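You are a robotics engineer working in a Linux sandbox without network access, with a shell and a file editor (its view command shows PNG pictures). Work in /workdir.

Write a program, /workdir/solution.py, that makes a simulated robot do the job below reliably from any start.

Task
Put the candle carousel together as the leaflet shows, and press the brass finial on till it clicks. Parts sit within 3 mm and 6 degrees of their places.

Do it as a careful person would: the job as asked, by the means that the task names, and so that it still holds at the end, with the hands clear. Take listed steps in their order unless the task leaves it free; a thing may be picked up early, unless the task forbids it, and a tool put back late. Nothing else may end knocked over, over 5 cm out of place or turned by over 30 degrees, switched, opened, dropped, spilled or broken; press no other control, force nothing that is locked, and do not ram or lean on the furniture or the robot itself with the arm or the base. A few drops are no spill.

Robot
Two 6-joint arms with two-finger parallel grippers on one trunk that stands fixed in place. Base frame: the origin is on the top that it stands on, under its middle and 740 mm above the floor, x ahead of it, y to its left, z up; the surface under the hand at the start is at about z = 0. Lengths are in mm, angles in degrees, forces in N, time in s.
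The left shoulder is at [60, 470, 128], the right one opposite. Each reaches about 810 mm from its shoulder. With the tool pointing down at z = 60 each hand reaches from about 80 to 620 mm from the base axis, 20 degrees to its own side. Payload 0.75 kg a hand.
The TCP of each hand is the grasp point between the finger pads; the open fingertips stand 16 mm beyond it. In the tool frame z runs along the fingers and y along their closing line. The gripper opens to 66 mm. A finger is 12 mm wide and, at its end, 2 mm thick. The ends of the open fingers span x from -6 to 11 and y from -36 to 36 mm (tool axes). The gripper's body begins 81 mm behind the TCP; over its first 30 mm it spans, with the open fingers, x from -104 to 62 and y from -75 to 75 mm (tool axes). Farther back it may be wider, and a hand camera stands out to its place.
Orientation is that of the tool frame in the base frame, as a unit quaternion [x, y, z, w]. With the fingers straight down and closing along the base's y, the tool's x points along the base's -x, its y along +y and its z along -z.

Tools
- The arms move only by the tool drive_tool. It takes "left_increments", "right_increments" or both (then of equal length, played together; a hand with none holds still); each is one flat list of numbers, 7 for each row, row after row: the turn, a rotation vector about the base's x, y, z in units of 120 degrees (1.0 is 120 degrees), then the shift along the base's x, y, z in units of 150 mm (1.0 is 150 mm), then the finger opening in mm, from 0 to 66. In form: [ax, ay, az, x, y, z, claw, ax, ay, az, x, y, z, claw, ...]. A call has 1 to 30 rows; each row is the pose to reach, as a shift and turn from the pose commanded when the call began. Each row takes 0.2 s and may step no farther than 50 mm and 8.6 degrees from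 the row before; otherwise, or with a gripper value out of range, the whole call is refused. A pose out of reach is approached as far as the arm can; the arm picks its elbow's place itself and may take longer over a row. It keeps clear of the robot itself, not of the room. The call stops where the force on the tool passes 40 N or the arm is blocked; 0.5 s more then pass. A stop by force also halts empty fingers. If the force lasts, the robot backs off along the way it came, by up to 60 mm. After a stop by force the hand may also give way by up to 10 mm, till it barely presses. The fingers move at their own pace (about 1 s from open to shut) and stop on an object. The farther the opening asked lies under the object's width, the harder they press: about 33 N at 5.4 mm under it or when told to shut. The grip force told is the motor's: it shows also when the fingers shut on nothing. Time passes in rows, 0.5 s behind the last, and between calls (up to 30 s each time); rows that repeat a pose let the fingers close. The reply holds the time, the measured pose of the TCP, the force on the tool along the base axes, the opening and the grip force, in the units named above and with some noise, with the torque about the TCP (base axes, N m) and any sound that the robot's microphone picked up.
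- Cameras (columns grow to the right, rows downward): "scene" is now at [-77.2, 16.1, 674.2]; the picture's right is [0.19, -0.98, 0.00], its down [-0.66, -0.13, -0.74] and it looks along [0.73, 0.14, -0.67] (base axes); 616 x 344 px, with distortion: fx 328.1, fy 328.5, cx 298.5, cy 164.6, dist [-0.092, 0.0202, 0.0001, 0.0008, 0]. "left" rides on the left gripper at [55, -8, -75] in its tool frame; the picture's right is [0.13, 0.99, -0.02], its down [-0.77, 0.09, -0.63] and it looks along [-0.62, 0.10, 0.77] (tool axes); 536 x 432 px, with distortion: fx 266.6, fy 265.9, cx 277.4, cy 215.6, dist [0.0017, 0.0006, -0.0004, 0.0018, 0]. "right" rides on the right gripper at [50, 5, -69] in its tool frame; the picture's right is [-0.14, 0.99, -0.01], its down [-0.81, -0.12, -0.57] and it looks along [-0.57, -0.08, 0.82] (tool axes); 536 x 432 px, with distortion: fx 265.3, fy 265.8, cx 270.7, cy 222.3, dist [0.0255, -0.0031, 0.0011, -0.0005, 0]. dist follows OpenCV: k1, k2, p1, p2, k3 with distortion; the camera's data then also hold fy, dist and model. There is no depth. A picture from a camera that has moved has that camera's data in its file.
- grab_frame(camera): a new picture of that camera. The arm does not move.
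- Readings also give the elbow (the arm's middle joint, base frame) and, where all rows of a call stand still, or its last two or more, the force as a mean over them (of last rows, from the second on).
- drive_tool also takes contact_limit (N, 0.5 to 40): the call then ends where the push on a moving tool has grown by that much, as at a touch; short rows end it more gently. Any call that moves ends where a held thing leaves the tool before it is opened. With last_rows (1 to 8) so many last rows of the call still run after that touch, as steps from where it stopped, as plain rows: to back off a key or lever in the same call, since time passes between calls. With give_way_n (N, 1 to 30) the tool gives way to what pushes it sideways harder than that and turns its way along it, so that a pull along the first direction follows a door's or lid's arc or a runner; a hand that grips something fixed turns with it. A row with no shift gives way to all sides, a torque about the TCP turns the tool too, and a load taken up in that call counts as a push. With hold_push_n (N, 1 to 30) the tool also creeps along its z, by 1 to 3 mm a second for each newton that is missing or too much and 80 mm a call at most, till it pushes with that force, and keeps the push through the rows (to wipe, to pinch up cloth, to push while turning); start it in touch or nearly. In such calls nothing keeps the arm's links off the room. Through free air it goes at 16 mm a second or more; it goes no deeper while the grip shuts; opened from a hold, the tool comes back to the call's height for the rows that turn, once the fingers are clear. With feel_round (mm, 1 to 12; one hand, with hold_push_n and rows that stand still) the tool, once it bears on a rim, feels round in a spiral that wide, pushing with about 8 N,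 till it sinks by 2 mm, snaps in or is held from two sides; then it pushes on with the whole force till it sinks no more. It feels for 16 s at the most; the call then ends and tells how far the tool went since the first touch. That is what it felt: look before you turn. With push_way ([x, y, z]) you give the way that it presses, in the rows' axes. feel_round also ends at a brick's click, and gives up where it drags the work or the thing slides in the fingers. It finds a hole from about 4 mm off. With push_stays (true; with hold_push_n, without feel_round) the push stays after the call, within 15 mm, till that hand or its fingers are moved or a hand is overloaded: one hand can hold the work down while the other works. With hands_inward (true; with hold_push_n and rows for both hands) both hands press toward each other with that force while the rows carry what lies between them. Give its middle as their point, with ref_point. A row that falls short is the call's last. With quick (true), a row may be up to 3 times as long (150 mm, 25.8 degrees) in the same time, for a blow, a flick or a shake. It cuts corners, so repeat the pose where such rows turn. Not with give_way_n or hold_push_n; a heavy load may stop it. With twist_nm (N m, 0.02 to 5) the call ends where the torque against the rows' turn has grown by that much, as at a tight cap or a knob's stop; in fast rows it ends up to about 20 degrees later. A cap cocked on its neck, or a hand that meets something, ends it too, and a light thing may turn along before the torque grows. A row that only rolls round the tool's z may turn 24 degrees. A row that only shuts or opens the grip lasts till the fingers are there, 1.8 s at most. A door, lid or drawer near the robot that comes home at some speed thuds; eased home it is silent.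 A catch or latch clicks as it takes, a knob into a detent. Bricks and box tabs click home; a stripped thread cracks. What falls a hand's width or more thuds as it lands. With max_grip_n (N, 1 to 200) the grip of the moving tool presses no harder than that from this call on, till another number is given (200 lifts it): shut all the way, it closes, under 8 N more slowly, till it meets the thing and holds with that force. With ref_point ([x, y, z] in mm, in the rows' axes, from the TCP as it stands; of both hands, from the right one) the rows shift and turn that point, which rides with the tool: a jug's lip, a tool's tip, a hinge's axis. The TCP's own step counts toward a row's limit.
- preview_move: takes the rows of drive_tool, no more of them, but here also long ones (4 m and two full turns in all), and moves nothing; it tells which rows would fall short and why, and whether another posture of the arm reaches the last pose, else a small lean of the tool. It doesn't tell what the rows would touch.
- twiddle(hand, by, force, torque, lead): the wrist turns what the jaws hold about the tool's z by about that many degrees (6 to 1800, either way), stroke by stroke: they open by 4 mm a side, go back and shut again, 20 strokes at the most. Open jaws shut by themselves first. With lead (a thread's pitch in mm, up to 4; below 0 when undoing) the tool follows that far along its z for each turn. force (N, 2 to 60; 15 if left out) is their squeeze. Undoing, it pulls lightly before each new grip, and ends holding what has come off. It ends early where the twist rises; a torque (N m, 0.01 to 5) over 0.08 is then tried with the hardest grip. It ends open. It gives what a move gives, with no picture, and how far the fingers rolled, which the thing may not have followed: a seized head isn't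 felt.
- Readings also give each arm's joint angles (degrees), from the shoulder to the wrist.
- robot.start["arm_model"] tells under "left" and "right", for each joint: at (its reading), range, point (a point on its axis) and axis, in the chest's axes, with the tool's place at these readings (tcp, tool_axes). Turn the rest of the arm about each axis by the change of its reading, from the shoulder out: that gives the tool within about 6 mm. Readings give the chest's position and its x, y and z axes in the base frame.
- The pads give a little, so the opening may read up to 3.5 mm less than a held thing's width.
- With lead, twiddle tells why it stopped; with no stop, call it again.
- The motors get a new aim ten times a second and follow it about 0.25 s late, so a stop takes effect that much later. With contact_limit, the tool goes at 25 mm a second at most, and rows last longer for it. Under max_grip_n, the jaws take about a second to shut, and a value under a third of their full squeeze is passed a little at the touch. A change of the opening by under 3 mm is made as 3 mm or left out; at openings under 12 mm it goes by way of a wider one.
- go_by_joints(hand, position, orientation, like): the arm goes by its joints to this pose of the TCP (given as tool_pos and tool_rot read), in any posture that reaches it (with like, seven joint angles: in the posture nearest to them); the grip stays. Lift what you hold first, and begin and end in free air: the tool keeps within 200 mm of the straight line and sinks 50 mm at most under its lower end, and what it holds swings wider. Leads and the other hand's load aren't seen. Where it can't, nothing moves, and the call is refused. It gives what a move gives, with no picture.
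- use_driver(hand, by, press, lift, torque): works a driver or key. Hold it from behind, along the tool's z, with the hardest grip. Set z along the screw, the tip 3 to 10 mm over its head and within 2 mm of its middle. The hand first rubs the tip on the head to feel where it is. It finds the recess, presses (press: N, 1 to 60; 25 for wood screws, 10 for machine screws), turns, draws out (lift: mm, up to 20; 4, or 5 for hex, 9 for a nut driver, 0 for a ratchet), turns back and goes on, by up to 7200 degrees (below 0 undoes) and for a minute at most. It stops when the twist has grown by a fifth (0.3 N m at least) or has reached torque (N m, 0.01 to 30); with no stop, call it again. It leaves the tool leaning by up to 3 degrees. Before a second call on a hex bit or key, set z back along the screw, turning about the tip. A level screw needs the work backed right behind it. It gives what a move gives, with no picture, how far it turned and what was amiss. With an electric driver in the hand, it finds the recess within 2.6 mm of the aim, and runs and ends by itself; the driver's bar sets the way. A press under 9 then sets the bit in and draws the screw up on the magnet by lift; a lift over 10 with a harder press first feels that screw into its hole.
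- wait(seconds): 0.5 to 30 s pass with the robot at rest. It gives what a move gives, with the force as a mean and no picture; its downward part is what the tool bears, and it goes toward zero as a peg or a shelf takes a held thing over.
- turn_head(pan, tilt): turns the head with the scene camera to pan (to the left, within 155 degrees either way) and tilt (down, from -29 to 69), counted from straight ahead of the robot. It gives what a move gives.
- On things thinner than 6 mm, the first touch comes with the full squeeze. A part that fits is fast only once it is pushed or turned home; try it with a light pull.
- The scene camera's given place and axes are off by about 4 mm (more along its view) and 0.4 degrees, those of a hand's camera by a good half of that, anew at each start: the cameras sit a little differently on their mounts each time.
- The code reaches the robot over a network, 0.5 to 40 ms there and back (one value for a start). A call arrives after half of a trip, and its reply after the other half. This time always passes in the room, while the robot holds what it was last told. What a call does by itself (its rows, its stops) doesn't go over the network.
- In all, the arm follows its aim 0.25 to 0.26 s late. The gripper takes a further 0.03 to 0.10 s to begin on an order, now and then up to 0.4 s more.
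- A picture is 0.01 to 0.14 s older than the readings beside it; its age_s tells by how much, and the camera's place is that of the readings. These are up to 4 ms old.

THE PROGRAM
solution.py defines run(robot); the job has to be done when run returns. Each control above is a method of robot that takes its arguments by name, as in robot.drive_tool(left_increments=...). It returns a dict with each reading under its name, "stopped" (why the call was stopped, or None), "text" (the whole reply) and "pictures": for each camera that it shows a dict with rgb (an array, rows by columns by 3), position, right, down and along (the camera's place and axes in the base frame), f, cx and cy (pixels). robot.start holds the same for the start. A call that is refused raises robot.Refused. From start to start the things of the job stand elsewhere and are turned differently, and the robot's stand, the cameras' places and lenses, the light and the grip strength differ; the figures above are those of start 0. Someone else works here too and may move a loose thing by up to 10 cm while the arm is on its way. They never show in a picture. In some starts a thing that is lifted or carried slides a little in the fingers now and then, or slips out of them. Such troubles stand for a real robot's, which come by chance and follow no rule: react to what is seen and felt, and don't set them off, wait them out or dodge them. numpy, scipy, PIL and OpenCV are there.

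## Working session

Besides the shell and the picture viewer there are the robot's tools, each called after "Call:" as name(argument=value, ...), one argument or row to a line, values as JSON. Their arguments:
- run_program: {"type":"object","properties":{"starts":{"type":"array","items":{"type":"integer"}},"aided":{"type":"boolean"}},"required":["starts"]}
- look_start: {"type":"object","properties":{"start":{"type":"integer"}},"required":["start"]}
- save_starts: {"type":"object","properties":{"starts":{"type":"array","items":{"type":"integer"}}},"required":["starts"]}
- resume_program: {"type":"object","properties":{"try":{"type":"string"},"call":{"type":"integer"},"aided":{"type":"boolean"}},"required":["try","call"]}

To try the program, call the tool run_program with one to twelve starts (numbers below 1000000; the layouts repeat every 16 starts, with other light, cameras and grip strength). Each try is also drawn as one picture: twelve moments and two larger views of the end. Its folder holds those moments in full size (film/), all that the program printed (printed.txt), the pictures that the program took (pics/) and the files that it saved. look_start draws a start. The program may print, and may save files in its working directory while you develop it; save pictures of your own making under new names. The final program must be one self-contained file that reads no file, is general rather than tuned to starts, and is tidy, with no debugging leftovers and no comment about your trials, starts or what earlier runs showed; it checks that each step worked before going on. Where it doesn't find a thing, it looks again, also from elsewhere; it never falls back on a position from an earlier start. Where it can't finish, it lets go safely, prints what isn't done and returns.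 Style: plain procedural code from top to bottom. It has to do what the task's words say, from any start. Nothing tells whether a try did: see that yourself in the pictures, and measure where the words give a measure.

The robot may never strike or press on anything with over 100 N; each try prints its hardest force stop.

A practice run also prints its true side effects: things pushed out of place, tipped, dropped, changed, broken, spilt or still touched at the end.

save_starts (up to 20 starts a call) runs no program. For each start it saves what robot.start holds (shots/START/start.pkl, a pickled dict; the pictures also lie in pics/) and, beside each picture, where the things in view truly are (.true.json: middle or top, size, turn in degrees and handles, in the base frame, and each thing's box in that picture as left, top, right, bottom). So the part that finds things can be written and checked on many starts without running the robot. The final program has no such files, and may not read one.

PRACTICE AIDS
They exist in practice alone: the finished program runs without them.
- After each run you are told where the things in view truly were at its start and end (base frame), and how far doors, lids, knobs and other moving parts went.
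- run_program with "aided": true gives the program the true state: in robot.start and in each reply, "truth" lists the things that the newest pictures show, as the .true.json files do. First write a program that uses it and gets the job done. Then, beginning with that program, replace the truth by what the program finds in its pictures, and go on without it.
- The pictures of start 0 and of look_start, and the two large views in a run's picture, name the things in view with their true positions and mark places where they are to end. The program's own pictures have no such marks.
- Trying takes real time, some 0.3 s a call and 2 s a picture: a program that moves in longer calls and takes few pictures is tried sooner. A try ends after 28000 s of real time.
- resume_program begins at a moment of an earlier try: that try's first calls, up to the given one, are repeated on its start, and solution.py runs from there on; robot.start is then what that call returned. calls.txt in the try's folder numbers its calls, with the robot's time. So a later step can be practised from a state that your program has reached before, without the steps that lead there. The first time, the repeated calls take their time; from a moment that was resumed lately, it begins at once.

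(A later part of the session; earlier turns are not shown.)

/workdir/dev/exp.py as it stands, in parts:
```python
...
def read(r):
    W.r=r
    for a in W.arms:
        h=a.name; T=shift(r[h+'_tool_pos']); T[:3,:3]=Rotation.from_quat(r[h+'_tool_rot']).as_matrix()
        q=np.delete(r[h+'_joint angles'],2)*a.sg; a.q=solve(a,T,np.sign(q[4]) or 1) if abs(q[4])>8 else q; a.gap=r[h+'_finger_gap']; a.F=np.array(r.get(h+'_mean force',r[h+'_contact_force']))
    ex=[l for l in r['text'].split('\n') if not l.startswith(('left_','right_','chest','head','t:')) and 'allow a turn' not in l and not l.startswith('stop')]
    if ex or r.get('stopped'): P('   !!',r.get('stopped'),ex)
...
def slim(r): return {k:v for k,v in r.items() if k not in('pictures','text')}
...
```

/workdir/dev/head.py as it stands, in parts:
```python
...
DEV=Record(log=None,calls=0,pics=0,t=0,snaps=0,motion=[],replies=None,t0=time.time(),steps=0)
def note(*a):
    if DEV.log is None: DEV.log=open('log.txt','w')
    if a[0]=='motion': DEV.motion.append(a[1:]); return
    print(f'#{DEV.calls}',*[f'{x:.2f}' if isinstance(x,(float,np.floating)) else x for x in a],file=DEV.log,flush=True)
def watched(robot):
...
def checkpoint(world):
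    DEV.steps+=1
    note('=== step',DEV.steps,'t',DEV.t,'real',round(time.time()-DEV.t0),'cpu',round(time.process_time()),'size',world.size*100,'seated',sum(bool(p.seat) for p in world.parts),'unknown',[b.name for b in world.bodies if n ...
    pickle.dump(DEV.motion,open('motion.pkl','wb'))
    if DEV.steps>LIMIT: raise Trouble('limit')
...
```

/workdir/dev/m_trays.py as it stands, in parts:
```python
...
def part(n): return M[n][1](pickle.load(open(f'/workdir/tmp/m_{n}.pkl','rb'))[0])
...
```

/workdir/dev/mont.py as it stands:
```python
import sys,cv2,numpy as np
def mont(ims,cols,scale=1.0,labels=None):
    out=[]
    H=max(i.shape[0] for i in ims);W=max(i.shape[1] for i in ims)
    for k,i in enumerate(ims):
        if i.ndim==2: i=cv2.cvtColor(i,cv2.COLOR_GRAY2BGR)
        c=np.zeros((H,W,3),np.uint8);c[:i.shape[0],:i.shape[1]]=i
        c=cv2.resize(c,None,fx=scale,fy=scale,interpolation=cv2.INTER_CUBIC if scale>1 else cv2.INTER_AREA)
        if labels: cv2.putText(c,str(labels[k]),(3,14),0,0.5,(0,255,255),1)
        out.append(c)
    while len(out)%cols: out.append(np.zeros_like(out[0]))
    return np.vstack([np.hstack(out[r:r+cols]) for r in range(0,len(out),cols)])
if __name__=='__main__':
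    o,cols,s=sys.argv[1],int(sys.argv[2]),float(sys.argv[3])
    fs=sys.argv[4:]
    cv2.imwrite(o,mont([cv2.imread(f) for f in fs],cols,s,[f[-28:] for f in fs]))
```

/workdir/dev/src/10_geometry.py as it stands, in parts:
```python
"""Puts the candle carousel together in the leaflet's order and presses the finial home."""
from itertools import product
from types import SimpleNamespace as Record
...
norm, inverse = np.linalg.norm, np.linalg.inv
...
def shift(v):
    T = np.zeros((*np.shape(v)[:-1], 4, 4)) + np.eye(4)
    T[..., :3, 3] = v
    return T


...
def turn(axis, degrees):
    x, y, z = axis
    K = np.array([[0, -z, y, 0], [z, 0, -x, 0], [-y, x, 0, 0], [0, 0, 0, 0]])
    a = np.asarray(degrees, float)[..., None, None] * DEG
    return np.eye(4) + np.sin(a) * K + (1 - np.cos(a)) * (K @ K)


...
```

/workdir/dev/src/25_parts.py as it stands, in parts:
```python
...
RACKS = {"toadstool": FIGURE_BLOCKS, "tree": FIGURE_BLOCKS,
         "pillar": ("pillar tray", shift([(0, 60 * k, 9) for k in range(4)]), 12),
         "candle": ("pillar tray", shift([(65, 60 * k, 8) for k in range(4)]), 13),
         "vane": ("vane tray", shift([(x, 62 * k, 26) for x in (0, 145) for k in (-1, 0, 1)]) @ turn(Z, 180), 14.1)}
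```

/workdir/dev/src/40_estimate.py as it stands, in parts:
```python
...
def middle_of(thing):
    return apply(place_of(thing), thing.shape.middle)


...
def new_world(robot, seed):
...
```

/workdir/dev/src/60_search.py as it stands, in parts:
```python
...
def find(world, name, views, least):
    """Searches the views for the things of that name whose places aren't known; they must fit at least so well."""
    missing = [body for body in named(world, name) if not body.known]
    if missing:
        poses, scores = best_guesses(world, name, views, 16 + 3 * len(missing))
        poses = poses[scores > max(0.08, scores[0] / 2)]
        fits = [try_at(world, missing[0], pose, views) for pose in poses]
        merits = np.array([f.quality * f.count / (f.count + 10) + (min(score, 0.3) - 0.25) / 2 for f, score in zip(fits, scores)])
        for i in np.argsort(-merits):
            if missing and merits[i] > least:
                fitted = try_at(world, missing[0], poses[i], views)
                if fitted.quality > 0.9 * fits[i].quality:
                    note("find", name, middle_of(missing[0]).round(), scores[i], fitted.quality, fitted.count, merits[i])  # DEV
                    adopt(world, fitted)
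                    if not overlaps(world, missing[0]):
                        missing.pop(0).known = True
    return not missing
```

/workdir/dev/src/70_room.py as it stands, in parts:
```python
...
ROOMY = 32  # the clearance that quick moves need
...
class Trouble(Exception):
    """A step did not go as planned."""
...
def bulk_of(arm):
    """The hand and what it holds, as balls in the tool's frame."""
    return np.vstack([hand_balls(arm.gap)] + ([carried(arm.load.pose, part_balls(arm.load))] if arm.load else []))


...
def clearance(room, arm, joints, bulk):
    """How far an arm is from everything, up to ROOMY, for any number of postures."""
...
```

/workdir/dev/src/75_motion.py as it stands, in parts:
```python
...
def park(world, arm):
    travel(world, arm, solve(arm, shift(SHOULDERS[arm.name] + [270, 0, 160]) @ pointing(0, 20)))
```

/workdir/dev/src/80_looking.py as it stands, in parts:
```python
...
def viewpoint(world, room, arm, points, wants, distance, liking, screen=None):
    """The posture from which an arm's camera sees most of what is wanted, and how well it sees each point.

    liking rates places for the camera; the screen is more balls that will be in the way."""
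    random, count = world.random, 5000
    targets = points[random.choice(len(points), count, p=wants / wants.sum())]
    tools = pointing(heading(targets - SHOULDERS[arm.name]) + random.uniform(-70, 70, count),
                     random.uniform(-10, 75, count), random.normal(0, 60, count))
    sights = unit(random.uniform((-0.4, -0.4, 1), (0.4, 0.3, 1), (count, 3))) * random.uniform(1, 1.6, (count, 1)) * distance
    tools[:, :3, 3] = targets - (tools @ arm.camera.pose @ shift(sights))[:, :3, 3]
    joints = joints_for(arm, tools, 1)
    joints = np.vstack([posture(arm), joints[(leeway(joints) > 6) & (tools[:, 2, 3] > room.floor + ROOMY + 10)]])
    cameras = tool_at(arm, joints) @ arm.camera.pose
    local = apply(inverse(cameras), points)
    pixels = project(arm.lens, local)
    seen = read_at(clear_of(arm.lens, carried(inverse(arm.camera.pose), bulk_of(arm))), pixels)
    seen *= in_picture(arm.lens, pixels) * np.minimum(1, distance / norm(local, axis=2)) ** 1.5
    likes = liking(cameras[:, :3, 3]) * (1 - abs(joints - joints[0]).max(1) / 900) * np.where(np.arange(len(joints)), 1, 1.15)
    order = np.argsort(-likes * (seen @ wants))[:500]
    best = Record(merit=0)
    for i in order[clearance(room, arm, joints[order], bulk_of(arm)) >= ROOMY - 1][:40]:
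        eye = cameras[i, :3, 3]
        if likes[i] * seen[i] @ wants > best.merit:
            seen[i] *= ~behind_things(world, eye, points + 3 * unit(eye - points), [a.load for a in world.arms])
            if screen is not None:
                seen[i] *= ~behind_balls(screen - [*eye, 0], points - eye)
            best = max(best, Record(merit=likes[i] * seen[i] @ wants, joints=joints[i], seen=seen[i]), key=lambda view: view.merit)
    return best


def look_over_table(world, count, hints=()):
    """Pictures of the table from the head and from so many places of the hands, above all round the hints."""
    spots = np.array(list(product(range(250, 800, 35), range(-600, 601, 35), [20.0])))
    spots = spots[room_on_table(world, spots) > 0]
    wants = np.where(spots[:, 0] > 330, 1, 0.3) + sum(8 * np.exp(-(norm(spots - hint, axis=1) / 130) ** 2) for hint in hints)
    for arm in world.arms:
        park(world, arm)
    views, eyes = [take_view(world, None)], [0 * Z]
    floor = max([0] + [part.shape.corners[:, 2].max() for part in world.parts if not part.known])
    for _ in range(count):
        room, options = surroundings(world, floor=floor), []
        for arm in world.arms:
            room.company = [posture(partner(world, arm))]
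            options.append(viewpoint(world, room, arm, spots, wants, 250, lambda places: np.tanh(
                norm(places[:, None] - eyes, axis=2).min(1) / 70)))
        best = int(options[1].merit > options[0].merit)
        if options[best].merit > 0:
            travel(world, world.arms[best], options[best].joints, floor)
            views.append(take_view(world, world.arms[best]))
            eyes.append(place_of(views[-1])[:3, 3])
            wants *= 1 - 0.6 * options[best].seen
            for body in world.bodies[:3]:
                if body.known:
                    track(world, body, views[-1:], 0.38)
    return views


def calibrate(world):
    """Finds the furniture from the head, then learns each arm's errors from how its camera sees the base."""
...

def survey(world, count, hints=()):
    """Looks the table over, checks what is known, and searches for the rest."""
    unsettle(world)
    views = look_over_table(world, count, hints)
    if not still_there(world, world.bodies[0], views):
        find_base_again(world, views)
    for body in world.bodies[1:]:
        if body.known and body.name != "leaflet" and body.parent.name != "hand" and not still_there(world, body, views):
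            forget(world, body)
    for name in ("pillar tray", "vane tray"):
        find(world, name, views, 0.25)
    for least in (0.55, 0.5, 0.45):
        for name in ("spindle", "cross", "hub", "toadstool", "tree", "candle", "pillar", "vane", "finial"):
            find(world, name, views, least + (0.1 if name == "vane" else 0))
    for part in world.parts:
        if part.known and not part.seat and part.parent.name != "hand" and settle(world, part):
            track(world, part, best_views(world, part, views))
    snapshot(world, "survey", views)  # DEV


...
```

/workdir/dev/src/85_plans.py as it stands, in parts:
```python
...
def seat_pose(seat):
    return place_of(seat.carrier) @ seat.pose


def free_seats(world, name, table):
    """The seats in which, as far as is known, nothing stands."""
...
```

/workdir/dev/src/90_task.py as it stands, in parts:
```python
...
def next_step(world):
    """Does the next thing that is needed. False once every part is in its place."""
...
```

```bash
cd /workdir; cat dev/src/90_* dev/head.py dev/mk.sh; cat dev/lib.py dev/snaps.py
```

```text
# ---------------------------------------------------------------- the steps of the job

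def raised(pose, height):
    return shift(Z * height) @ pose


def make_way(world, arm, postures):
    """Parks the other arm if it is near any of the postures."""
    room, other = surroundings(world, world.bodies, floor=-500), partner(world, arm)
    room.company = [posture(other)]
    if clearance(room, arm, np.array(postures), FIST).min() < ROOMY:
        park(world, other)


def fetch(world, name):
    """Takes up a part of that name."""
    pick = plan_pick(world, name)
    arm, part, planned = pick.arm, pick.part, place_of(pick.part)
    note("PICK", name, arm.name, planned[:3, 3].round(), pick.cost, pick.joints.round(), "tilt", angle(pick.grip[:3, 2], -Z), apply(pick.grip, PAD), pick.opening, pick.gate.tightest, pick.gate.free)  # DEV
    tool, spot = planned @ pick.grip, apply(pick.grip, PAD)
    make_way(world, arm, [pick.gate.joints, pick.joints])
    back_out(world, arm)
    set_claw(world, arm, pick.opening)
    travel(world, arm, pick.gate.joints)
    part.setbacks += 1
    for doubt in (3, 1):
        loosen(world, part, doubt, doubt)
        if not track(world, part, [take_view(world, arm)]) and doubt > 1:
            snapshot(world, "lost", world.views[-1:], part)  # DEV
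            forget(world, part)
            raise Trouble(f"the {name} is not where it was")
        snapshot(world, "pick", world.views[-1:], part)  # DEV
        if norm(apply(place_of(part), spot) - apply(planned, spot)) > 9 or angle(place_of(part)[:3, 2], planned[:3, 2]) > 12:
            return
        goal = shift(apply(place_of(part), spot) - apply(planned, spot)) @ tool
        if doubt > 1:
            glide(world, arm, shift(6 * unit(place_of(arm.hand)[:3, 3] - goal[:3, 3]) + 2 * Z) @ goal)
    glide(world, arm, goal, 4)
    line_up(world, arm, goal, PAD, 0.8)
    set_claw(world, arm, 0, max_grip_n=25)
    note("gap", arm.gap, width_of(world, name))  # DEV
    if arm.gap < width_of(world, name) / 2:
        set_claw(world, arm, pick.opening)
        forget(world, part)
        raise Trouble(f"the fingers missed the {name}")
    attach(world, part, arm.hand)
    arm.load, arm.held_gap, part.seat, part.misses = part, arm.gap, None, 0
    glide(world, arm, raised(place_of(arm.hand), 22), 4, freely=False)
    back_out(world, arm)


def release(world, arm, carrier):
    part, arm.load = arm.load, None
    attach(world, part, carrier)
    loosen(world, part, 1.5, 3)
    set_claw(world, arm, arm.gap + 14)
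    back_out(world, arm)
    return part


def look_at_work(world, arm, seat):
    """Measures the held part and its seat with both hands' cameras."""
    views = [take_view(world, each) for each in world.arms]
    if seat.home:
        track_carousel(world, views)
    else:
        loosen(world, seat.carrier, (2, 2, 0), (0, 0, 1))
        track(world, seat.carrier, views, 0.3)
    found = track_load(world, arm, views)
    snapshot(world, "work", views, arm.load)  # DEV
    if not found:
        raise Trouble(f"the {arm.load.name} is not seen in the hand")


def tool_for(arm, seat, height):
    """The tool's pose that holds the part so high over its seat."""
    return seat_pose(seat) @ shift(Z * height) @ inverse(arm.load.pose)


def height_over(seat, part):
    return (inverse(seat_pose(seat)) @ place_of(part))[2, 3]


def enter(world, arm, seat, mouth):
    """Lines the part up just over the mouth of its seat, and dips it in by the shoulder alone, which keeps it on its line."""
    part = arm.load
    for offset in (0 * Z, 0 * Z, *spokes(4) * 0.8):
        if abs(height_over(seat, part) - mouth - 5) > 2:
            glide(world, arm, tool_for(arm, seat, mouth + 5), 4)
        look_at_work(world, arm, seat)
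        joints = joints_for(arm, shift(offset) @ tool_for(arm, seat, mouth - 0.5), bend_of(posture(arm)))
        if not np.isfinite(joints).all():
            break
        upward = np.eye(6)[1] / levers(arm, joints, place_of(part)[:3, 3])[2, 1] / DEG
        line_up(world, arm, tool_at(arm, joints + 4.5 * upward), part.pose[:3, 3], 0.3)
        for depth in (4, 5.5):
            follow(world, arm, posture(arm) - np.outer((0.5, 1), upward * (height_over(seat, part) - mouth + depth)), freely=False)
            note("enter", offset, (inverse(seat_pose(seat)) @ place_of(part))[:3, 3] - Z * mouth, "F", world.reply[arm.name + "_contact_force"])  # DEV
            if height_over(seat, part) < mouth - 3:
                look_at_work(world, arm, seat)
                note("entered", (inverse(seat_pose(seat)) @ place_of(part))[:3, 3] - Z * mouth, angle(seat_pose(seat)[:3, 2], place_of(part)[:3, 2]))  # DEV
                if height_over(seat, part) < mouth - 2:
                    return
                break
        glide(world, arm, raised(place_of(arm.hand), 6), 3, freely=False)
    raise Trouble(f"the {part.name} did not go into its seat")


def sink(world, arm, seat, height):
    """Slides the part down its seat's axis to that height."""
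    tool = place_of(arm.hand)
    glide(world, arm, shift(seat_pose(seat)[:3, 2] * (height - height_over(seat, arm.load))) @ tool, 4, freely=False)


def insert(world, arm, seat):
    """Puts the held part into its seat and pushes it home."""
    part = arm.load
    hover = joints_for(arm, tool_for(arm, seat, seat.depth + 5), bend_of(seat.joints))
    points = apply(seat_pose(seat) @ shift(Z * (seat.depth + 5)), np.vstack([some(part.shape.skin, 30), spokes(30) * 9]))
    watch(world, arm, [seat.gate.joints, seat.joints, hover], points)
    if seat.home:
        track_carousel(world, [take_view(world, partner(world, arm))])
    travel(world, arm, seat.gate.joints)
    look_at_work(world, arm, seat)
    glide(world, arm, tool_for(arm, seat, seat.depth + 12))
    enter(world, arm, seat, seat.depth)
    if part.name == "cross":
        enter(world, arm, seat, 12 * world.size)
    sink(world, arm, seat, -1.5)
    for force in (8, 14, 20, 26, 32) if part.name == "finial" else (3, 6, 10):
        note("sunk", (inverse(seat_pose(seat)) @ place_of(part))[:3, 3], "F", world.reply[arm.name + "_contact_force"])  # DEV
        if world.clicks if part.name == "finial" else height_over(seat, part) < 0.7:
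            break
        press(world, arm, place_of(part)[:3, 3], -force * Z)
    follow(world, arm, posture(arm), freely=False)


def deliver(world, arm):
    """Puts the held part in its place, or else lays it down for a better grip."""
    part = arm.load
    track_load(world, arm, [take_view(world, arm)])
    snapshot(world, "held", world.views[-1:], part)  # DEV
    seat = plan_place(world, arm)
    note("PLACE", part.name, seat.carrier.name, seat_pose(seat)[:3, 3].round(), seat.cost, seat.joints.round(), seat.gate.tightest, seat.gate.free)  # DEV
    part.misses += 1
    world.clicks = 0
    if seat.depth:
        insert(world, arm, seat)
    else:
        make_way(world, arm, [seat.gate.joints, seat.joints])
        travel(world, arm, seat.gate.joints)
        glide(world, arm, tool_for(arm, seat, 12))
        sink(world, arm, seat, 0.5)
    release(world, arm, seat.carrier if seat.home else world.table)
    views = [take_view(world, each) for each in (world.arms if seat.depth else [arm])]
    if seat.home:
        track_carousel(world, views)
    found = track(world, part, views)
    snapshot(world, "placed", views, part)  # DEV
    if not found:
        forget(world, part)
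        raise Trouble(f"the {part.name} is not where it was put")
    if seat.home and settle(world, part):
        track(world, part, views)
    note("PLACED", part.name, bool(part.seat))  # DEV


def turn_rotor(world, rotor, degrees):
    """Turns the hub by as much of that angle as an arm can, with open fingers astride one of its vanes."""
    vanes = [part for part in named(world, "vane") if part.seat]
    held, centre, options = grips(world, "vane"), shift(place_of(rotor)[:3, 3]), []
    spots = shift(apply(held.tools, PAD))
    tools = np.vstack([spots @ shift(Z * 2) @ turn(Z, skew) @ inverse(spots) @ held.tools for skew in (0, -15, 15, -30, 30)])
    tools = tools[apply(tools, PAD)[:, 0] > 20]
    room, fixed = surroundings(world), surroundings(world, vanes)
    for share, arm, vane in product((1, 0.5), world.arms, vanes):
        sweep = centre @ turn(Z, np.linspace(0, degrees * share + np.sign(degrees) * 6, 9)) @ inverse(centre)
        costs, joints = stations(room, arm, place_of(vane) @ tools, 30, 20)
        ends, _ = stations(fixed, arm, sweep[-1] @ place_of(vane) @ tools, 30, 20)
        options += [Record(cost=costs[i] + ends[i] + 6 / share, arm=arm, vane=vane, grip=tools[i], joints=joints[i], sweep=sweep)
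                    for i in np.nonzero(np.isfinite(costs + ends))[0]]
    for option in sorted(options, key=lambda option: option.cost):
        arm, gate = option.arm, way_out(room, option.arm, option.joints, hand_balls(30))
        path = joints_for(arm, option.sweep @ tool_at(arm, option.joints), bend_of(option.joints))
        if gate.tightest > 2 and leeway(path).min() > 1 and abs(np.diff(path, axis=0)).max() < 25:
            note("TURN", degrees, arm.name, option.cost)  # DEV
            make_way(world, arm, [gate.joints, *path])
            set_claw(world, arm, 30)
            travel(world, arm, gate.joints)
            glide(world, arm, place_of(option.vane) @ option.grip)
            line_up(world, arm, place_of(option.vane) @ option.grip, PAD, 1.5)
            follow(world, arm, np.linspace(path[:-1], path[1:], 3)[1:].swapaxes(0, 1).reshape(-1, 6))
            rotor.pose = rotor.pose @ turn(Z, heading(option.sweep[-1][:3, 0]) - np.sign(degrees) * 6)
            loosen(world, rotor, 0, (0, 0, 6))
            glide(world, arm, raised(place_of(arm.hand), 20))
            back_out(world, arm)
            track_carousel(world, [take_view(world, arm)])
            snapshot(world, "turned", world.views[-1:], rotor)  # DEV
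            return
    raise Trouble("no arm can turn the hub")


def next_step(world):
    """Does the next thing that is needed. False once every part is in its place."""
    for arm in world.arms:
        if arm.load:
            deliver(world, arm)
            return True
    name = next((part.name for part in world.parts if not part.seat), None)
    if name is None:
        return False
    wanted = [part for part in named(world, name) if not part.seat]
    if not any(part.known for part in wanted):
        survey(world, 6, [middle_of(part) * [1, 1, 0] for part in wanted if part.setbacks])
        return True
    if name == "vane" and len(wanted) < 6:
        hub = named(world, "hub")[0]
        toward = heading(SHOULDERS["left"] - middle_of(hub))
        degrees = min((wrap(toward - heading(seat_pose(seat)[:3, 0])) for seat in free_seats(world, name, HOMES)), key=abs)
        if abs(degrees) > 20:
            turn_rotor(world, hub, degrees)
            return True
    fetch(world, name)
    return True


def run(robot):
    robot = watched(robot)  # DEV
    for attempt in range(4):
        world = new_world(robot, attempt)
        try:
            calibrate(world)
            survey(world, 10)
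            break
        except Trouble as trouble:
            print(trouble)
    troubles = 0
    for _ in range(120):
        try:
            checkpoint(world)  # DEV
            if not next_step(world):
                break
        except Trouble as trouble:
            print(trouble)
            note("TROUBLE", trouble)  # DEV
            troubles += 1
            if troubles > 3:
                break
    print("not fitted:", [part.name for part in world.parts if not part.seat])


# ---- dev aids
import pickle,time,sys
np.set_printoptions(precision=2,suppress=True,linewidth=250)
DEV=Record(log=None,calls=0,pics=0,t=0,snaps=0,motion=[],replies=None,t0=time.time(),steps=0)
def note(*a):
    if DEV.log is None: DEV.log=open('log.txt','w')
    if a[0]=='motion': DEV.motion.append(a[1:]); return
    print(f'#{DEV.calls}',*[f'{x:.2f}' if isinstance(x,(float,np.floating)) else x for x in a],file=DEV.log,flush=True)
def watched(robot):
    DEV.replies=open('replies.pkl','wb')
    def wrap_(name):
        def call(**kw):
            DEV.calls+=1
            try: r=getattr(robot,name)(**kw)
            except robot.Refused as e: pickle.dump((name,kw,str(e)),DEV.replies); raise
            DEV.t=r.get('t',DEV.t)
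            ex=[l for l in r.get('text','').split('\n') if l and not l.startswith(('left_','right_','chest','head','t:')) and 'allow a turn' not in l]
            if ex and name!='grab_frame': note('  text',ex)
            slim=dict(r); slim['pictures']={k:{a:b for a,b in p.items() if a!='rgb'} for k,p in r.get('pictures',{}).items()}; slim.pop('truth',None)
            pickle.dump((name,kw,slim),DEV.replies); DEV.replies.flush(); return r
        return call
    return Record(start=robot.start,Refused=robot.Refused,**{n:wrap_(n) for n in('drive_tool','go_by_joints','grab_frame','wait','turn_head')})
def snapshot(world,tag,views,part=None):
    ims=[]
    for view in views:
        im=np.ascontiguousarray(view.picture['rgb'][...,::-1]); H,W=im.shape[:2]; mid=np.array([W/2,H/2]); k=.75; size=(400,320)
        if part is not None:
            Q=apply(inverse(place_of(view)),(middle_of(part)+place_of(part)[:3,3])/2); mid=project(view,Q); k=min(4,320/(2*(part.shape.radius*.8+20)*view.picture['f']/max(Q[2],30))); size=(320,320)
        if view.arm is not None: k=-k
        A=np.array([[k,0,size[0]/2-k*mid[0]],[0,k,size[1]/2-k*mid[1]]]); im=cv2.warpAffine(im,A,size,flags=cv2.INTER_CUBIC)
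        for t in [b for b in world.bodies if b.known and b.name!='leaflet' and (part is None or norm(middle_of(b)-middle_of(part))<b.shape.radius+part.shape.radius+10)]:
            for p in project(view,apply(inverse(place_of(view))@place_of(t),t.shape.point[showing(world,view,t,200)])):
                cv2.circle(im,tuple(((A@np.r_[p,1])*16).round().astype(int).tolist()),8,(0,255,0) if t is part or part is None and t.name not in FURNITURE else (255,120,0),-1,cv2.LINE_AA,4)
        cv2.putText(im,f'{DEV.calls} {tag}',(3,14),0,.5,(0,255,255),1); ims.append(im)
    if len(ims)>4: ims+=[ims[0]*0]*(-len(ims)%4); im=np.vstack([np.hstack(ims[i:i+4]) for i in range(0,len(ims),4)])
    else: im=np.hstack(ims)
    with open('snaps.pkl','ab') as f: pickle.dump((DEV.calls,tag,part and part.name,cv2.imencode('.jpg',im,[1,88])[1].tobytes()),f)
def checkpoint(world):
    DEV.steps+=1
    note('=== step',DEV.steps,'t',DEV.t,'real',round(time.time()-DEV.t0),'cpu',round(time.process_time()),'size',world.size*100,'seated',sum(bool(p.seat) for p in world.parts),'unknown',[b.name for b in world.bodies if not b.known])
    pickle.dump(DEV.motion,open('motion.pkl','wb'))
    if DEV.steps>LIMIT: raise Trouble('limit')
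LIMIT=999
#!/bin/bash
# mk.sh [extra python]: dev build ;  mk.sh final: stripped build
cd /workdir
if [ "$1" = final ]; then cat dev/src/*.py | grep -v '# DEV$' > solution.py; else cat dev/src/*.py dev/head.py > solution.py; echo "$1" >> solution.py; fi
python3 -c "import ast;ast.parse(open('solution.py').read())"; wc -l solution.py
# dev: load the program's sources + helpers
import sys,glob,pickle,json,time,os,copy
os.environ.setdefault('OMP_NUM_THREADS','1'); os.environ.setdefault('OPENBLAS_NUM_THREADS','1')
sys.path.insert(0,'/workdir/dev')
for f in sorted(glob.glob('/workdir/dev/src/*.py')): exec(compile(open(f).read(),f,'exec'))
from mont import mont
np.set_printoptions(precision=2,suppress=True,linewidth=170); cv2.setNumThreads(1)
SC=np.array([0.9702, 1.0955, 1.0056, 1.0739, 1.0433, 1.0585, 1.0462, 1.0195, 0.9737, 1.0246, 0.9927, 1.0282, 1.0179, 0.9927, 1.023, 0.9702])*.9535
def survey_log(s): return pickle.load(open(glob.glob(f'/workdir/runs/00[78]_start{s}/log.pkl')[0],'rb'))
TN={'carousel base':'base','spindle turntable':'spindle','toadstool':'toadstool','little fir tree':'tree','turned pillar':'pillar','little candle':'candle','top cross':'cross','vane hub':'hub','carousel vane':'vane'}
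def truth(s):
    out=[]
    for f in glob.glob(f'/workdir/shots/{s}/pics/*.true.json')+glob.glob(f'/workdir/shots/{s+16}/pics/*.true.json'):
        for t in json.load(open(f))['things']:
            t['name']=TN.get(t['name'],t['name'])
            if not any(o['name']==t['name'] and norm(np.array(o['centre'])-t['centre'])<3 for o in out): out.append(t)
    return out
def draw(world,view,things=None,k=1.0,crop=None,size=300,dots=True):
    im=np.ascontiguousarray(view.picture['rgb'][...,::-1]); H,W=im.shape[:2]; mid=np.array([W/2,H/2]); out=(int(W*k),int(H*k))
    if crop is not None:
        Q=apply(inverse(place_of(view)),np.array(crop[0],float)); mid=project(view,Q); k=size/(2*crop[1]*view.picture['f']/max(Q[2],30)); out=(size,size)
    if view.arm is not None: k=-k
    A=np.array([[k,0,out[0]/2-k*mid[0]],[0,k,out[1]/2-k*mid[1]]]); im=cv2.warpAffine(im,A,out,flags=cv2.INTER_CUBIC)
    im=np.clip(im*(235/max(np.percentile(im,99),60)),0,255).astype(np.uint8)
    for t in (things or [b for b in world.bodies if b.known]) if dots else ():
        uv=project(view,apply(inverse(place_of(view))@place_of(t),t.shape.point[showing(world,view,t)]))
        for p in uv: cv2.circle(im,tuple(((A@np.r_[p,1])*16).round().astype(int).tolist()),10,(255,0,0) if t.name[-4:] in('tray','flet') else (0,255,0),-1,cv2.LINE_AA,4)
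    return im
def out(ims,cols,name='a',**kw): cv2.imwrite(f'/workdir/tmp/{name}.png',mont(ims,cols,**kw))
NOTES=[]
def note(*a): NOTES.append(a)
def fmt(a): return ' '.join(f'{x:.2f}' if isinstance(x,(float,np.floating)) else str(x) for x in a)
def replay(s,parts=True):
    d=survey_log(s); w=new_world(Record(start=d['start']))
    for i in (0,8,9,15,16,3,4,5,6,7,11,12,13,14):
        e=d['log'][i]; take_readings(w,e[3]); arm={'left':w.arms[0],'right':w.arms[1]}.get(e[1]); v=new_view(w,e[2],arm)
        if i==0:
            for n in FURNITURE: find(w,n,[v],.25)
            find_table_edges(w,v)
        else:
            for t in [arm.fingers]+w.bodies[:3]:
                f=fit(w,t,[v]); note('fit',i,t.name,f.quality,f.count)
                if f.quality>.42 and f.count>60: adopt(w,f)
    if parts:
        find_parts(w,w.views,(.55,.5,.45,.42))
    return w
COL={GREEN:(60,160,60),ORANGE:(0,140,255),RED:(50,50,200),WALNUT:(50,60,90),WHITE:(235,235,235),BRASS:(30,170,200),WOOD:(120,170,210),GREY:(128,128,128)}
def load(s):
    return pickle.load(open(f'/workdir/tmp/world{s}.pkl','rb'))
def ortho(w,az=0,el=90,mid=(480,0,0),k=.6,size=(700,330),bulk=None,only=None):
    im=np.full((size[1],size[0],3),(200,170,150),np.uint8); R=(turn(Z,az)@turn(Y,el))[:3,:3]  # x=view dir
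    P=[];C=[];Rr=[]
    for b in w.bodies:
        if b.known and (only is None or b.name in only):
            p=apply(place_of(b),b.shape.skin); c=np.array([COL[i] for i in b.shape.paint])*(0.75 if 'tray' in b.name else 1)*(0.8+0.2*np.sin(p[:,2:]/6)); P.append(p);C.append(c);Rr.append(np.full(len(p),6 if b.name=='leaflet' else 2.4 if 'tray' in b.name else 1.3))
    if bulk is not None: P.append(bulk[:,:3]);C.append(np.full((len(bulk),3),60)+np.random.default_rng(0).integers(0,50,(len(bulk),1)));Rr.append(bulk[:,3])
    P=(np.vstack(P)-mid)@R;C=np.vstack(C);Rr=np.hstack(Rr)
    for i in np.argsort(-P[:,0]): cv2.circle(im,(int((size[0]/2-k*P[i,1])*16),int((size[1]/2-k*P[i,2])*16)),int(Rr[i]*k*16),C[i].tolist(),-1,cv2.LINE_AA,4)
    return im
def fresh(s):
    """planner test world from the old search results"""
    o=load(s); w=new_world(o.robot); correct(w,np.r_[o.size-1,np.zeros(6*SLOTS)]); w.table.pose=o.table.pose; w.table_edges=o.table_edges
    for b,c in zip(w.bodies,o.bodies):
        b.pose,b.known=c.pose,c.known
        if b.name=='vane' and b.pose[2,2]<0: b.pose=b.pose@shift(Z*5.7)@turn(X,180)@shift(-Z*5.7)
    if s in(2,12): w.bodies[1].pose=w.bodies[1].pose@shift(X*65*w.size)
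    for b in w.parts:
        if b.name in('pillar','candle') and b.pose[2,2]<.9: b.known=False
    for b in w.parts:
        if not b.known:
            b.pose=inverse(w.table.pose)@seat_pose(free_seats(w,b.name,RACKS)[0]) if b.name in RACKS else shift([560,520,9])@turn(Z,170)@turn(Y,87); b.known=True
    for a in w.arms: a.reading=np.array([0,-35,128,0,72,0.]); a.pose=frames(a,posture(a))[-1]
    return w
# snaps.py RUN first last [tags] : montage of dev snapshots -> tmp/a.png
import sys,pickle,glob,cv2,numpy as np
d=glob.glob(f'/workdir/runs/{sys.argv[1]}')[0]; a,b=int(sys.argv[2]),int(sys.argv[3]); tags=sys.argv[4:]
f=open(d+'/snaps.pkl','rb'); T=[]
while True:
    try: c,tag,name,j=pickle.load(f)
    except EOFError: break
    if a<=c<=b and (tag in tags or name in tags or not tags and tag!='survey'):
        im=cv2.imdecode(np.frombuffer(j,np.uint8),1)
        if tag=='survey': cv2.imwrite('/workdir/tmp/a.png',im); sys.exit()
        T+=np.split(im,im.shape[1]//320,1)
print(len(T)); T=T[:18]; n=min(6,len(T)); T+=[T[0]*0]*(-len(T)%n)
cv2.imwrite('/workdir/tmp/a.png',np.vstack([np.hstack(T[i:i+n]) for i in range(0,len(T),n)]))
```

```bash
cd /workdir; python3 - <<'E'
import re
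p='dev/src/90_task.py'; s=open(p).read()
i=s.index('def run(robot):')
s=s[:i]+'''def recover(world):
    """Gets the hands into the open and looks everything over, from more and more places while something is missing."""
    for arm in (*world.arms, world.arms[0]):
        with suppress(Trouble):
            park(world, arm)
    for count in (4, 6, 6):
        survey(world, count, [middle_of(world.bodies[0]), *likely_places(world)])
        if all(body.known for body in world.bodies):
            break


def run(robot):
    robot = watched(robot)  # DEV
    for attempt in range(4):
        world = new_world(robot, attempt)
        try:
            calibrate(world)
            survey(world, 10)
            break
        except Trouble as trouble:
            print(trouble)
    troubles, shaken = 0, not all(body.known for body in world.bodies)
    for _ in range(120):
        try:
            checkpoint(world)  # DEV
            if shaken:
                shaken = False
                recover(world)
            if not next_step(world):
                break
        except Trouble as trouble:
            note("TROUBLE", trouble)  # DEV
            troubles, shaken = troubles + 1, True
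            if troubles > 6:
                break
    print("not fitted:", [part.name for part in world.parts if not part.seat])


'''
s=s.replace('''    if not any(part.known for part in wanted):
        survey(world, 6, [middle_of(part) * [1, 1, 0] for part in wanted if part.setbacks])
        return True
''','''    if not any(part.known for part in wanted):
        raise Trouble(f"the {name} was not found")
''')
open(p,'w').write(s)
p='dev/src/10_geometry.py'; s=open(p).read()
s=s.replace('from itertools import product','from contextlib import suppress\nfrom itertools import product')
open(p,'w').write(s)
p='dev/src/80_looking.py'; s=open(p).read()
s=s.replace('''def survey(world, count, hints=()):''','''def likely_places(world):
    """Where missing parts were last seen, or else the free seats in their racks."""
    missing = [part for part in world.parts if not part.known]
    return ([middle_of(part) * [1, 1, 0] for part in missing if part.setbacks]
            + [seat_pose(seat)[:3, 3] for part in missing if not part.setbacks for seat in free_seats(world, part.name, RACKS)])


def survey(world, count, hints=()):''')
s=s.replace('''norm(places[:, None] - eyes, axis=2).min(1) / 70)))''','''norm(places[:, None] - eyes, axis=2).min(1) / 110)))''')
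open(p,'w').write(s)
p='dev/src/60_search.py'; s=open(p).read()
s=s.replace('''        poses = poses[scores > max(0.08, scores[0] / 2)]
''','''        poses, scores = (rows[scores > max(0.08, scores[0] / 2)] for rows in (poses, scores))
        if name == "vane":  # but for its peg it looks alike from both sides
            poses, scores = np.vstack([poses, poses @ shift(Z * 11.5 * world.size) @ turn(X, 180)]), np.tile(scores, 2)
''')
s=s.replace('''        for i in np.argsort(-merits):
            if missing and merits[i] > least:''','''        for i in np.argsort(-merits - 0.03 * poses[:, 2, 2]):
            if missing and merits[i] > least:''')
open(p,'w').write(s)
p='dev/head.py'; s=open(p).read()
s=s.replace("; slim.pop('truth',None)","; name=='grab_frame' or slim.pop('truth',None)")
open(p,'w').write(s)
E
sed -n 1,60p tmp/t_dry.py; grep -v "swing\|track\|glide" runs/016_start0/log.txt | head -80
```

```text
# dry run against a fake robot (no real pictures) to catch plain bugs
import sys,os,pickle; os.chdir('/workdir/tmp'); exec(open('/workdir/solution.py').read())
d=pickle.load(open('/workdir/runs/008_start0/log.pkl','rb')); st=dict(d['start']); pics=dict(st['pictures'],scene=d['log'][0][2])
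def rep(**k): return dict(st,pictures={},stopped=None,text='')
def setp(h,T,like):
    a=Record(name=h); sg=np.array((-1,1,1,-1,1,-1) if h=='left' else (1,)*6); q=solve(a,T,1 if like[5]>0 else -1); AIM[h]=T
    q=q+DROOP*3; T=frames(a,q)[-1]
    st[h+'_tool_pos']=T[:3,3]; st[h+'_tool_rot']=Rotation.from_matrix(T[:3,:3]).as_quat(); st[h+'_joint angles']=np.insert(q*sg,2,0)
AIM={h:tool_reading(st,h) for h in SHOULDERS}
def go(hand,position,orientation,like): setp(hand,twist([*position,*Rotation.from_quat(orientation).as_rotvec()]),like); return rep()
def drv(**k):
    for h in SHOULDERS:
        if h+'_increments' in k:
            r=np.array(k[h+'_increments'][-7:]); T=twist([0,0,0,*r[:3]*120*DEG])@AIM[h]; T[:3,3]=AIM[h][:3,3]+r[3:6]*150; setp(h,T,st[h+'_joint angles']); st[h+'_finger_gap']=r[6] or 30
    return rep()
R=Record(start=st,Refused=KeyError,wait=rep,turn_head=rep,go_by_joints=go,drive_tool=drv,grab_frame=lambda camera:dict(pictures={camera:pics[camera]}))
o=pickle.load(open('/workdir/tmp/world0.pkl','rb'))
def track(w,t,v,least=0): return True
def still_there(*a): return True
def find(w,name,v,l):
    for b,c in zip(w.bodies,o.bodies):
        if b.name==name and not b.known: b.pose,b.known=c.pose,True
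    return True
def height_over(s,p): return -1
def settle(w,part):
    if part.parent is w.table: return False
    s=min(free_seats(w,part.name,HOMES),key=lambda s:norm(seat_pose(s)[:3,3]-place_of(part)[:3,3])); part.seat=s; put(w,part,s.carrier,s.pose); return True
LIMIT=60
run(R)
#7 find base [426.  27.  11.] 0.24 0.62 313 0.59
#7 find leaflet [205.  24.  88.] 0.28 0.93 390 0.92
#47 still base 0.52 1392
#47 find pillar tray [ 478. -260.    5.] 0.26 0.49 1408 0.49
#47 find vane tray [520. 284.   6.] 0.29 0.45 1316 0.46
#47 find spindle [ 557. -316.   28.] 0.45 0.75 691 0.76
#47 find cross [ 547. -196.   18.] 0.26 0.78 780 0.78
#47 find hub [642. 464.   3.] 0.44 0.74 333 0.75
#47 find toadstool [421. 491.  28.] 0.33 0.85 153 0.83
#47 find candle [ 442. -343.   38.] 0.30 0.80 117 0.76
#47 find candle [ 430. -178.   36.] 0.22 0.81 110 0.73
#47 find candle [ 434. -232.   35.] 0.26 0.78 112 0.72
#47 find candle [ 439. -288.   36.] 0.27 0.76 102 0.67
#47 find pillar [ 382. -349.   67.] 0.33 0.57 360 0.58
#47 find pillar [ 370. -182.   66.] 0.23 0.60 299 0.58
#47 find vane [450. 324.  27.] 0.26 0.77 381 0.76
#47 find vane [584. 318.  27.] 0.30 0.71 366 0.71
#47 find vane [633.  95.   8.] 0.27 0.68 361 0.67
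#47 find vane [581. 259.  28.] 0.28 0.68 345 0.66
#47 find vane [448. 264.  24.] 0.25 0.66 289 0.65
#47 find pillar [ 378. -294.   67.] 0.22 0.58 309 0.54
#47 find vane [447. 209.  26.] 0.21 0.75 268 0.70
#47 find tree [466. 463.  25.] 0.19 0.55 193 0.49
#47 find pillar [ 375. -237.   67.] 0.17 0.56 285 0.50
#47 find finial [545. 452.   8.] 0.21 0.51 131 0.46
#47 === step 1 t 45.10 real 91 cpu 48 size 92.66 seated 0 unknown []
#47 PICK spindle right [ 557. -316.    6.] 0.14 [ 30.  39.  66. -35.  84. 108.] tilt 36.00 [ 0.   -0.   64.86] 34.90 13.25 31.65
#54 line_up 0 [-0.32 -0.45 -0.57]
#55 gap 8.20 8.90
#57 === step 2 t 90.20 real 124 cpu 49 size 92.66 seated 0 unknown []
#58 PLACE spindle base [449.  33.  23.] 0.03 [51. 36. 68.  5. 41. -9.] 18.18 32.00
#74 line_up 5 [ 0.19 -0.12  0.71]
#75 enter [0. 0. 0.] [-0.99 -0.28 -0.62] F [0.5, 0.4, 3.0]
#76 enter [0. 0. 0.] [-0.42  0.21 -3.83] F [-1.1, -0.3, 0.9]
#78 entered [ 0.39  0.18 -3.88] 0.57
#79 sunk [ 0.18  0.21 -0.07] F [-0.3, 1.8, 6.6]
#84 settle spindle [-0.06  0.14  0.03] 0.17 -0.00
#84 PLACED spindle True
#84 === step 3 t 116.20 real 158 cpu 52 size 92.59 seated 1 unknown []
#84 PICK toadstool left [421. 489.  -1.] 0.11 [  -5.   22.  100.   15.   78. -146.] tilt 24.00 [ 0.    0.   35.74] 51.74 13.36 32.00
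#91 line_up 0 [-0.16 -0.09 -0.96]
#92 gap 23.80 25.74
#94 === step 4 t 131.30 real 172 cpu 53 size 92.59 seated 1 unknown []
#95 PLACE toadstool spindle [470.  51.  26.] 0.07 [-38.  45.  54. -23.  73.  76.] 15.98 32.00
#121 line_up 13 [ 0.21  0.09 -0.38]
#122 enter [0. 0. 0.] [ 0.59 -0.42 -3.88] F [-4.2, 3.4, 0.6]
#124 entered [ 0.23 -0.38 -4.05] 1.01
#125 sunk [ 0.26 -0.16 -0.13] F [-3.1, 2.6, 3.3]
#130 settle toadstool [0.29 0.19 0.33] 0.47 -0.00
#130 PLACED toadstool True
#130 === step 5 t 168.60 real 220 cpu 56 size 92.59 seated 2 unknown []
#130 PICK tree left [466. 462.  -1.] 0.61 [  7.  29.  89. -17.  81. 140.] tilt 24.00 [ 0.    0.   34.26] 50.07 15.68 31.90
#138 line_up 1 [-0.32  0.01 -0.03]
#139 gap 19.40 24.07
#141 === step 6 t 183.80 real 234 cpu 57 size 92.59 seated 2 unknown []
#142 PLACE tree spindle [429.  13.  26.] 0.12 [-59.  47.  50.  23.  77. -75.] 14.53 32.00
#167 line_up 13 [-0.23 -0.19 -4.02]
#168 enter [0. 0. 0.] [ 1.45  0.26 -1.3 ] F [1.3, -5.1, 4.6]
#169 enter [0. 0. 0.] [ 0.47  0.71 -5.82] F [-4.4, 7.4, -0.1]
#171 entered [ 1.23  0.06 -5.82] 0.30
#172 sunk [ 2.14 -0.41  0.  ] F [1.1, -3.2, 5.2]
#175   text ['the left upper arm leant on something, up to 5 N']
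#177 settle tree [0.14 2.13 0.08] 0.02 -0.00
#177 PLACED tree True
#177 === step 7 t 224.60 real 287 cpu 59 size 92.63 seated 3 unknown []
#177 PICK pillar right [ 383. -348.    7.] -34.10 [   3.   16.  100.   31.   93. -135.] tilt 42.00 [  0.     0.   104.67] 42.30 13.33 32.00
#185 line_up 2 [ 0.31 -0.22 -0.95]
#186 gap 14.30 16.30
#188 === step 8 t 242.70 real 306 cpu 63 size 92.62 seated 3 unknown []
#189 PLACE pillar base [502.  64.  10.] 0.46 [ 54.  46.  48. -17.  46.  25.] 12.64 31.86
#205 line_up 3 [ 0.13 -0.15 -0.47]
#206 enter [0. 0. 0.] [-1.   -0.66 -8.44] F [-7.4, -10.0, -1.5]
#208 entered [-1.65 -0.74 -8.8 ] 1.03
#209 sunk [-0.81 -0.88 -0.48] F [-4.4, -5.3, 2.7]
#214 settle pillar [ 0.32 -0.56 -0.29] 0.21 -0.00
#214 PLACED pillar True
#214 === step 9 t 269.70 real 348 cpu 66 size 92.62 seated 4 unknown []
#214 PICK pillar right [ 378. -293.    7.] -33.43 [  16.   24.   94.   23.   91. -143.] tilt 36.00 [-0.    0.   59.74] 42.30 13.64 31.93
#223 line_up 1 [ 0.37 -0.51  0.06]
#224 gap 14.60 16.30
```

```bash
cd /workdir; grep -n "def recover\|def likely_places\|suppress" dev/src/*.py; grep -n "but for its peg" dev/src/*.py; bash dev/mk.sh "LIMIT=999"; timeout 500 python3 tmp/t_dry.py 2>&1 | tail -5; grep -c "" tmp/log.txt; grep TROUBLE tmp/log.txt | head
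```

```text
dev/src/10_geometry.py:2:from contextlib import suppress
dev/src/80_looking.py:149:def likely_places(world):
dev/src/90_task.py:226:def recover(world):
dev/src/90_task.py:229:        with suppress(Trouble):
dev/src/60_search.py:189:        if name == "vane":  # but for its peg it looks alike from both sides
1970 solution.py
not fitted: ['candle', 'cross', 'hub', 'vane', 'vane', 'vane', 'vane', 'vane', 'vane', 'finial']
401
#68 TROUBLE the other hand finds no place to watch from
#462 TROUBLE the other hand finds no place to watch from
#614 TROUBLE the other hand finds no place to watch from
#629 TROUBLE the other hand finds no place to watch from
#644 TROUBLE the other hand finds no place to watch from
#675 TROUBLE the other hand finds no place to watch from
#690 TROUBLE the other hand finds no place to watch from
```

```bash
cd /workdir; python3 - <<'E'
p='dev/src/80_looking.py'; s=open(p).read()
s=s.replace('''    order = np.argsort(-likes * (seen @ wants))[:500]
    best = Record(merit=0)
    for i in order[clearance(room, arm, joints[order], bulk_of(arm)) >= ROOMY - 1][:40]:
''','''    batches = np.array_split(np.argsort(-likes * (seen @ wants)), len(joints) // 200 + 1)
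    best = Record(merit=0)
    for i in islice((i for batch in batches for i in batch[clearance(room, arm, joints[batch], bulk_of(arm)) >= ROOMY - 1]), 40):
''')
open(p,'w').write(s)
p='dev/src/10_geometry.py'; s=open(p).read()
s=s.replace('from itertools import product','from itertools import islice, product')
open(p,'w').write(s)
E
bash dev/mk.sh "LIMIT=999"; timeout 550 python3 tmp/t_dry.py 2>&1 | tail -5; grep -c "" tmp/log.txt; grep TROUBLE tmp/log.txt | head
```

```text
1970 solution.py
not fitted: ['vane', 'finial']
616
#897 TROUBLE no grip reaches the vane
#911 TROUBLE no grip reaches the vane
#925 TROUBLE no grip reaches the vane
#939 TROUBLE no grip reaches the vane
#953 TROUBLE no grip reaches the vane
#967 TROUBLE no grip reaches the vane
#981 TROUBLE no grip reaches the vane
```

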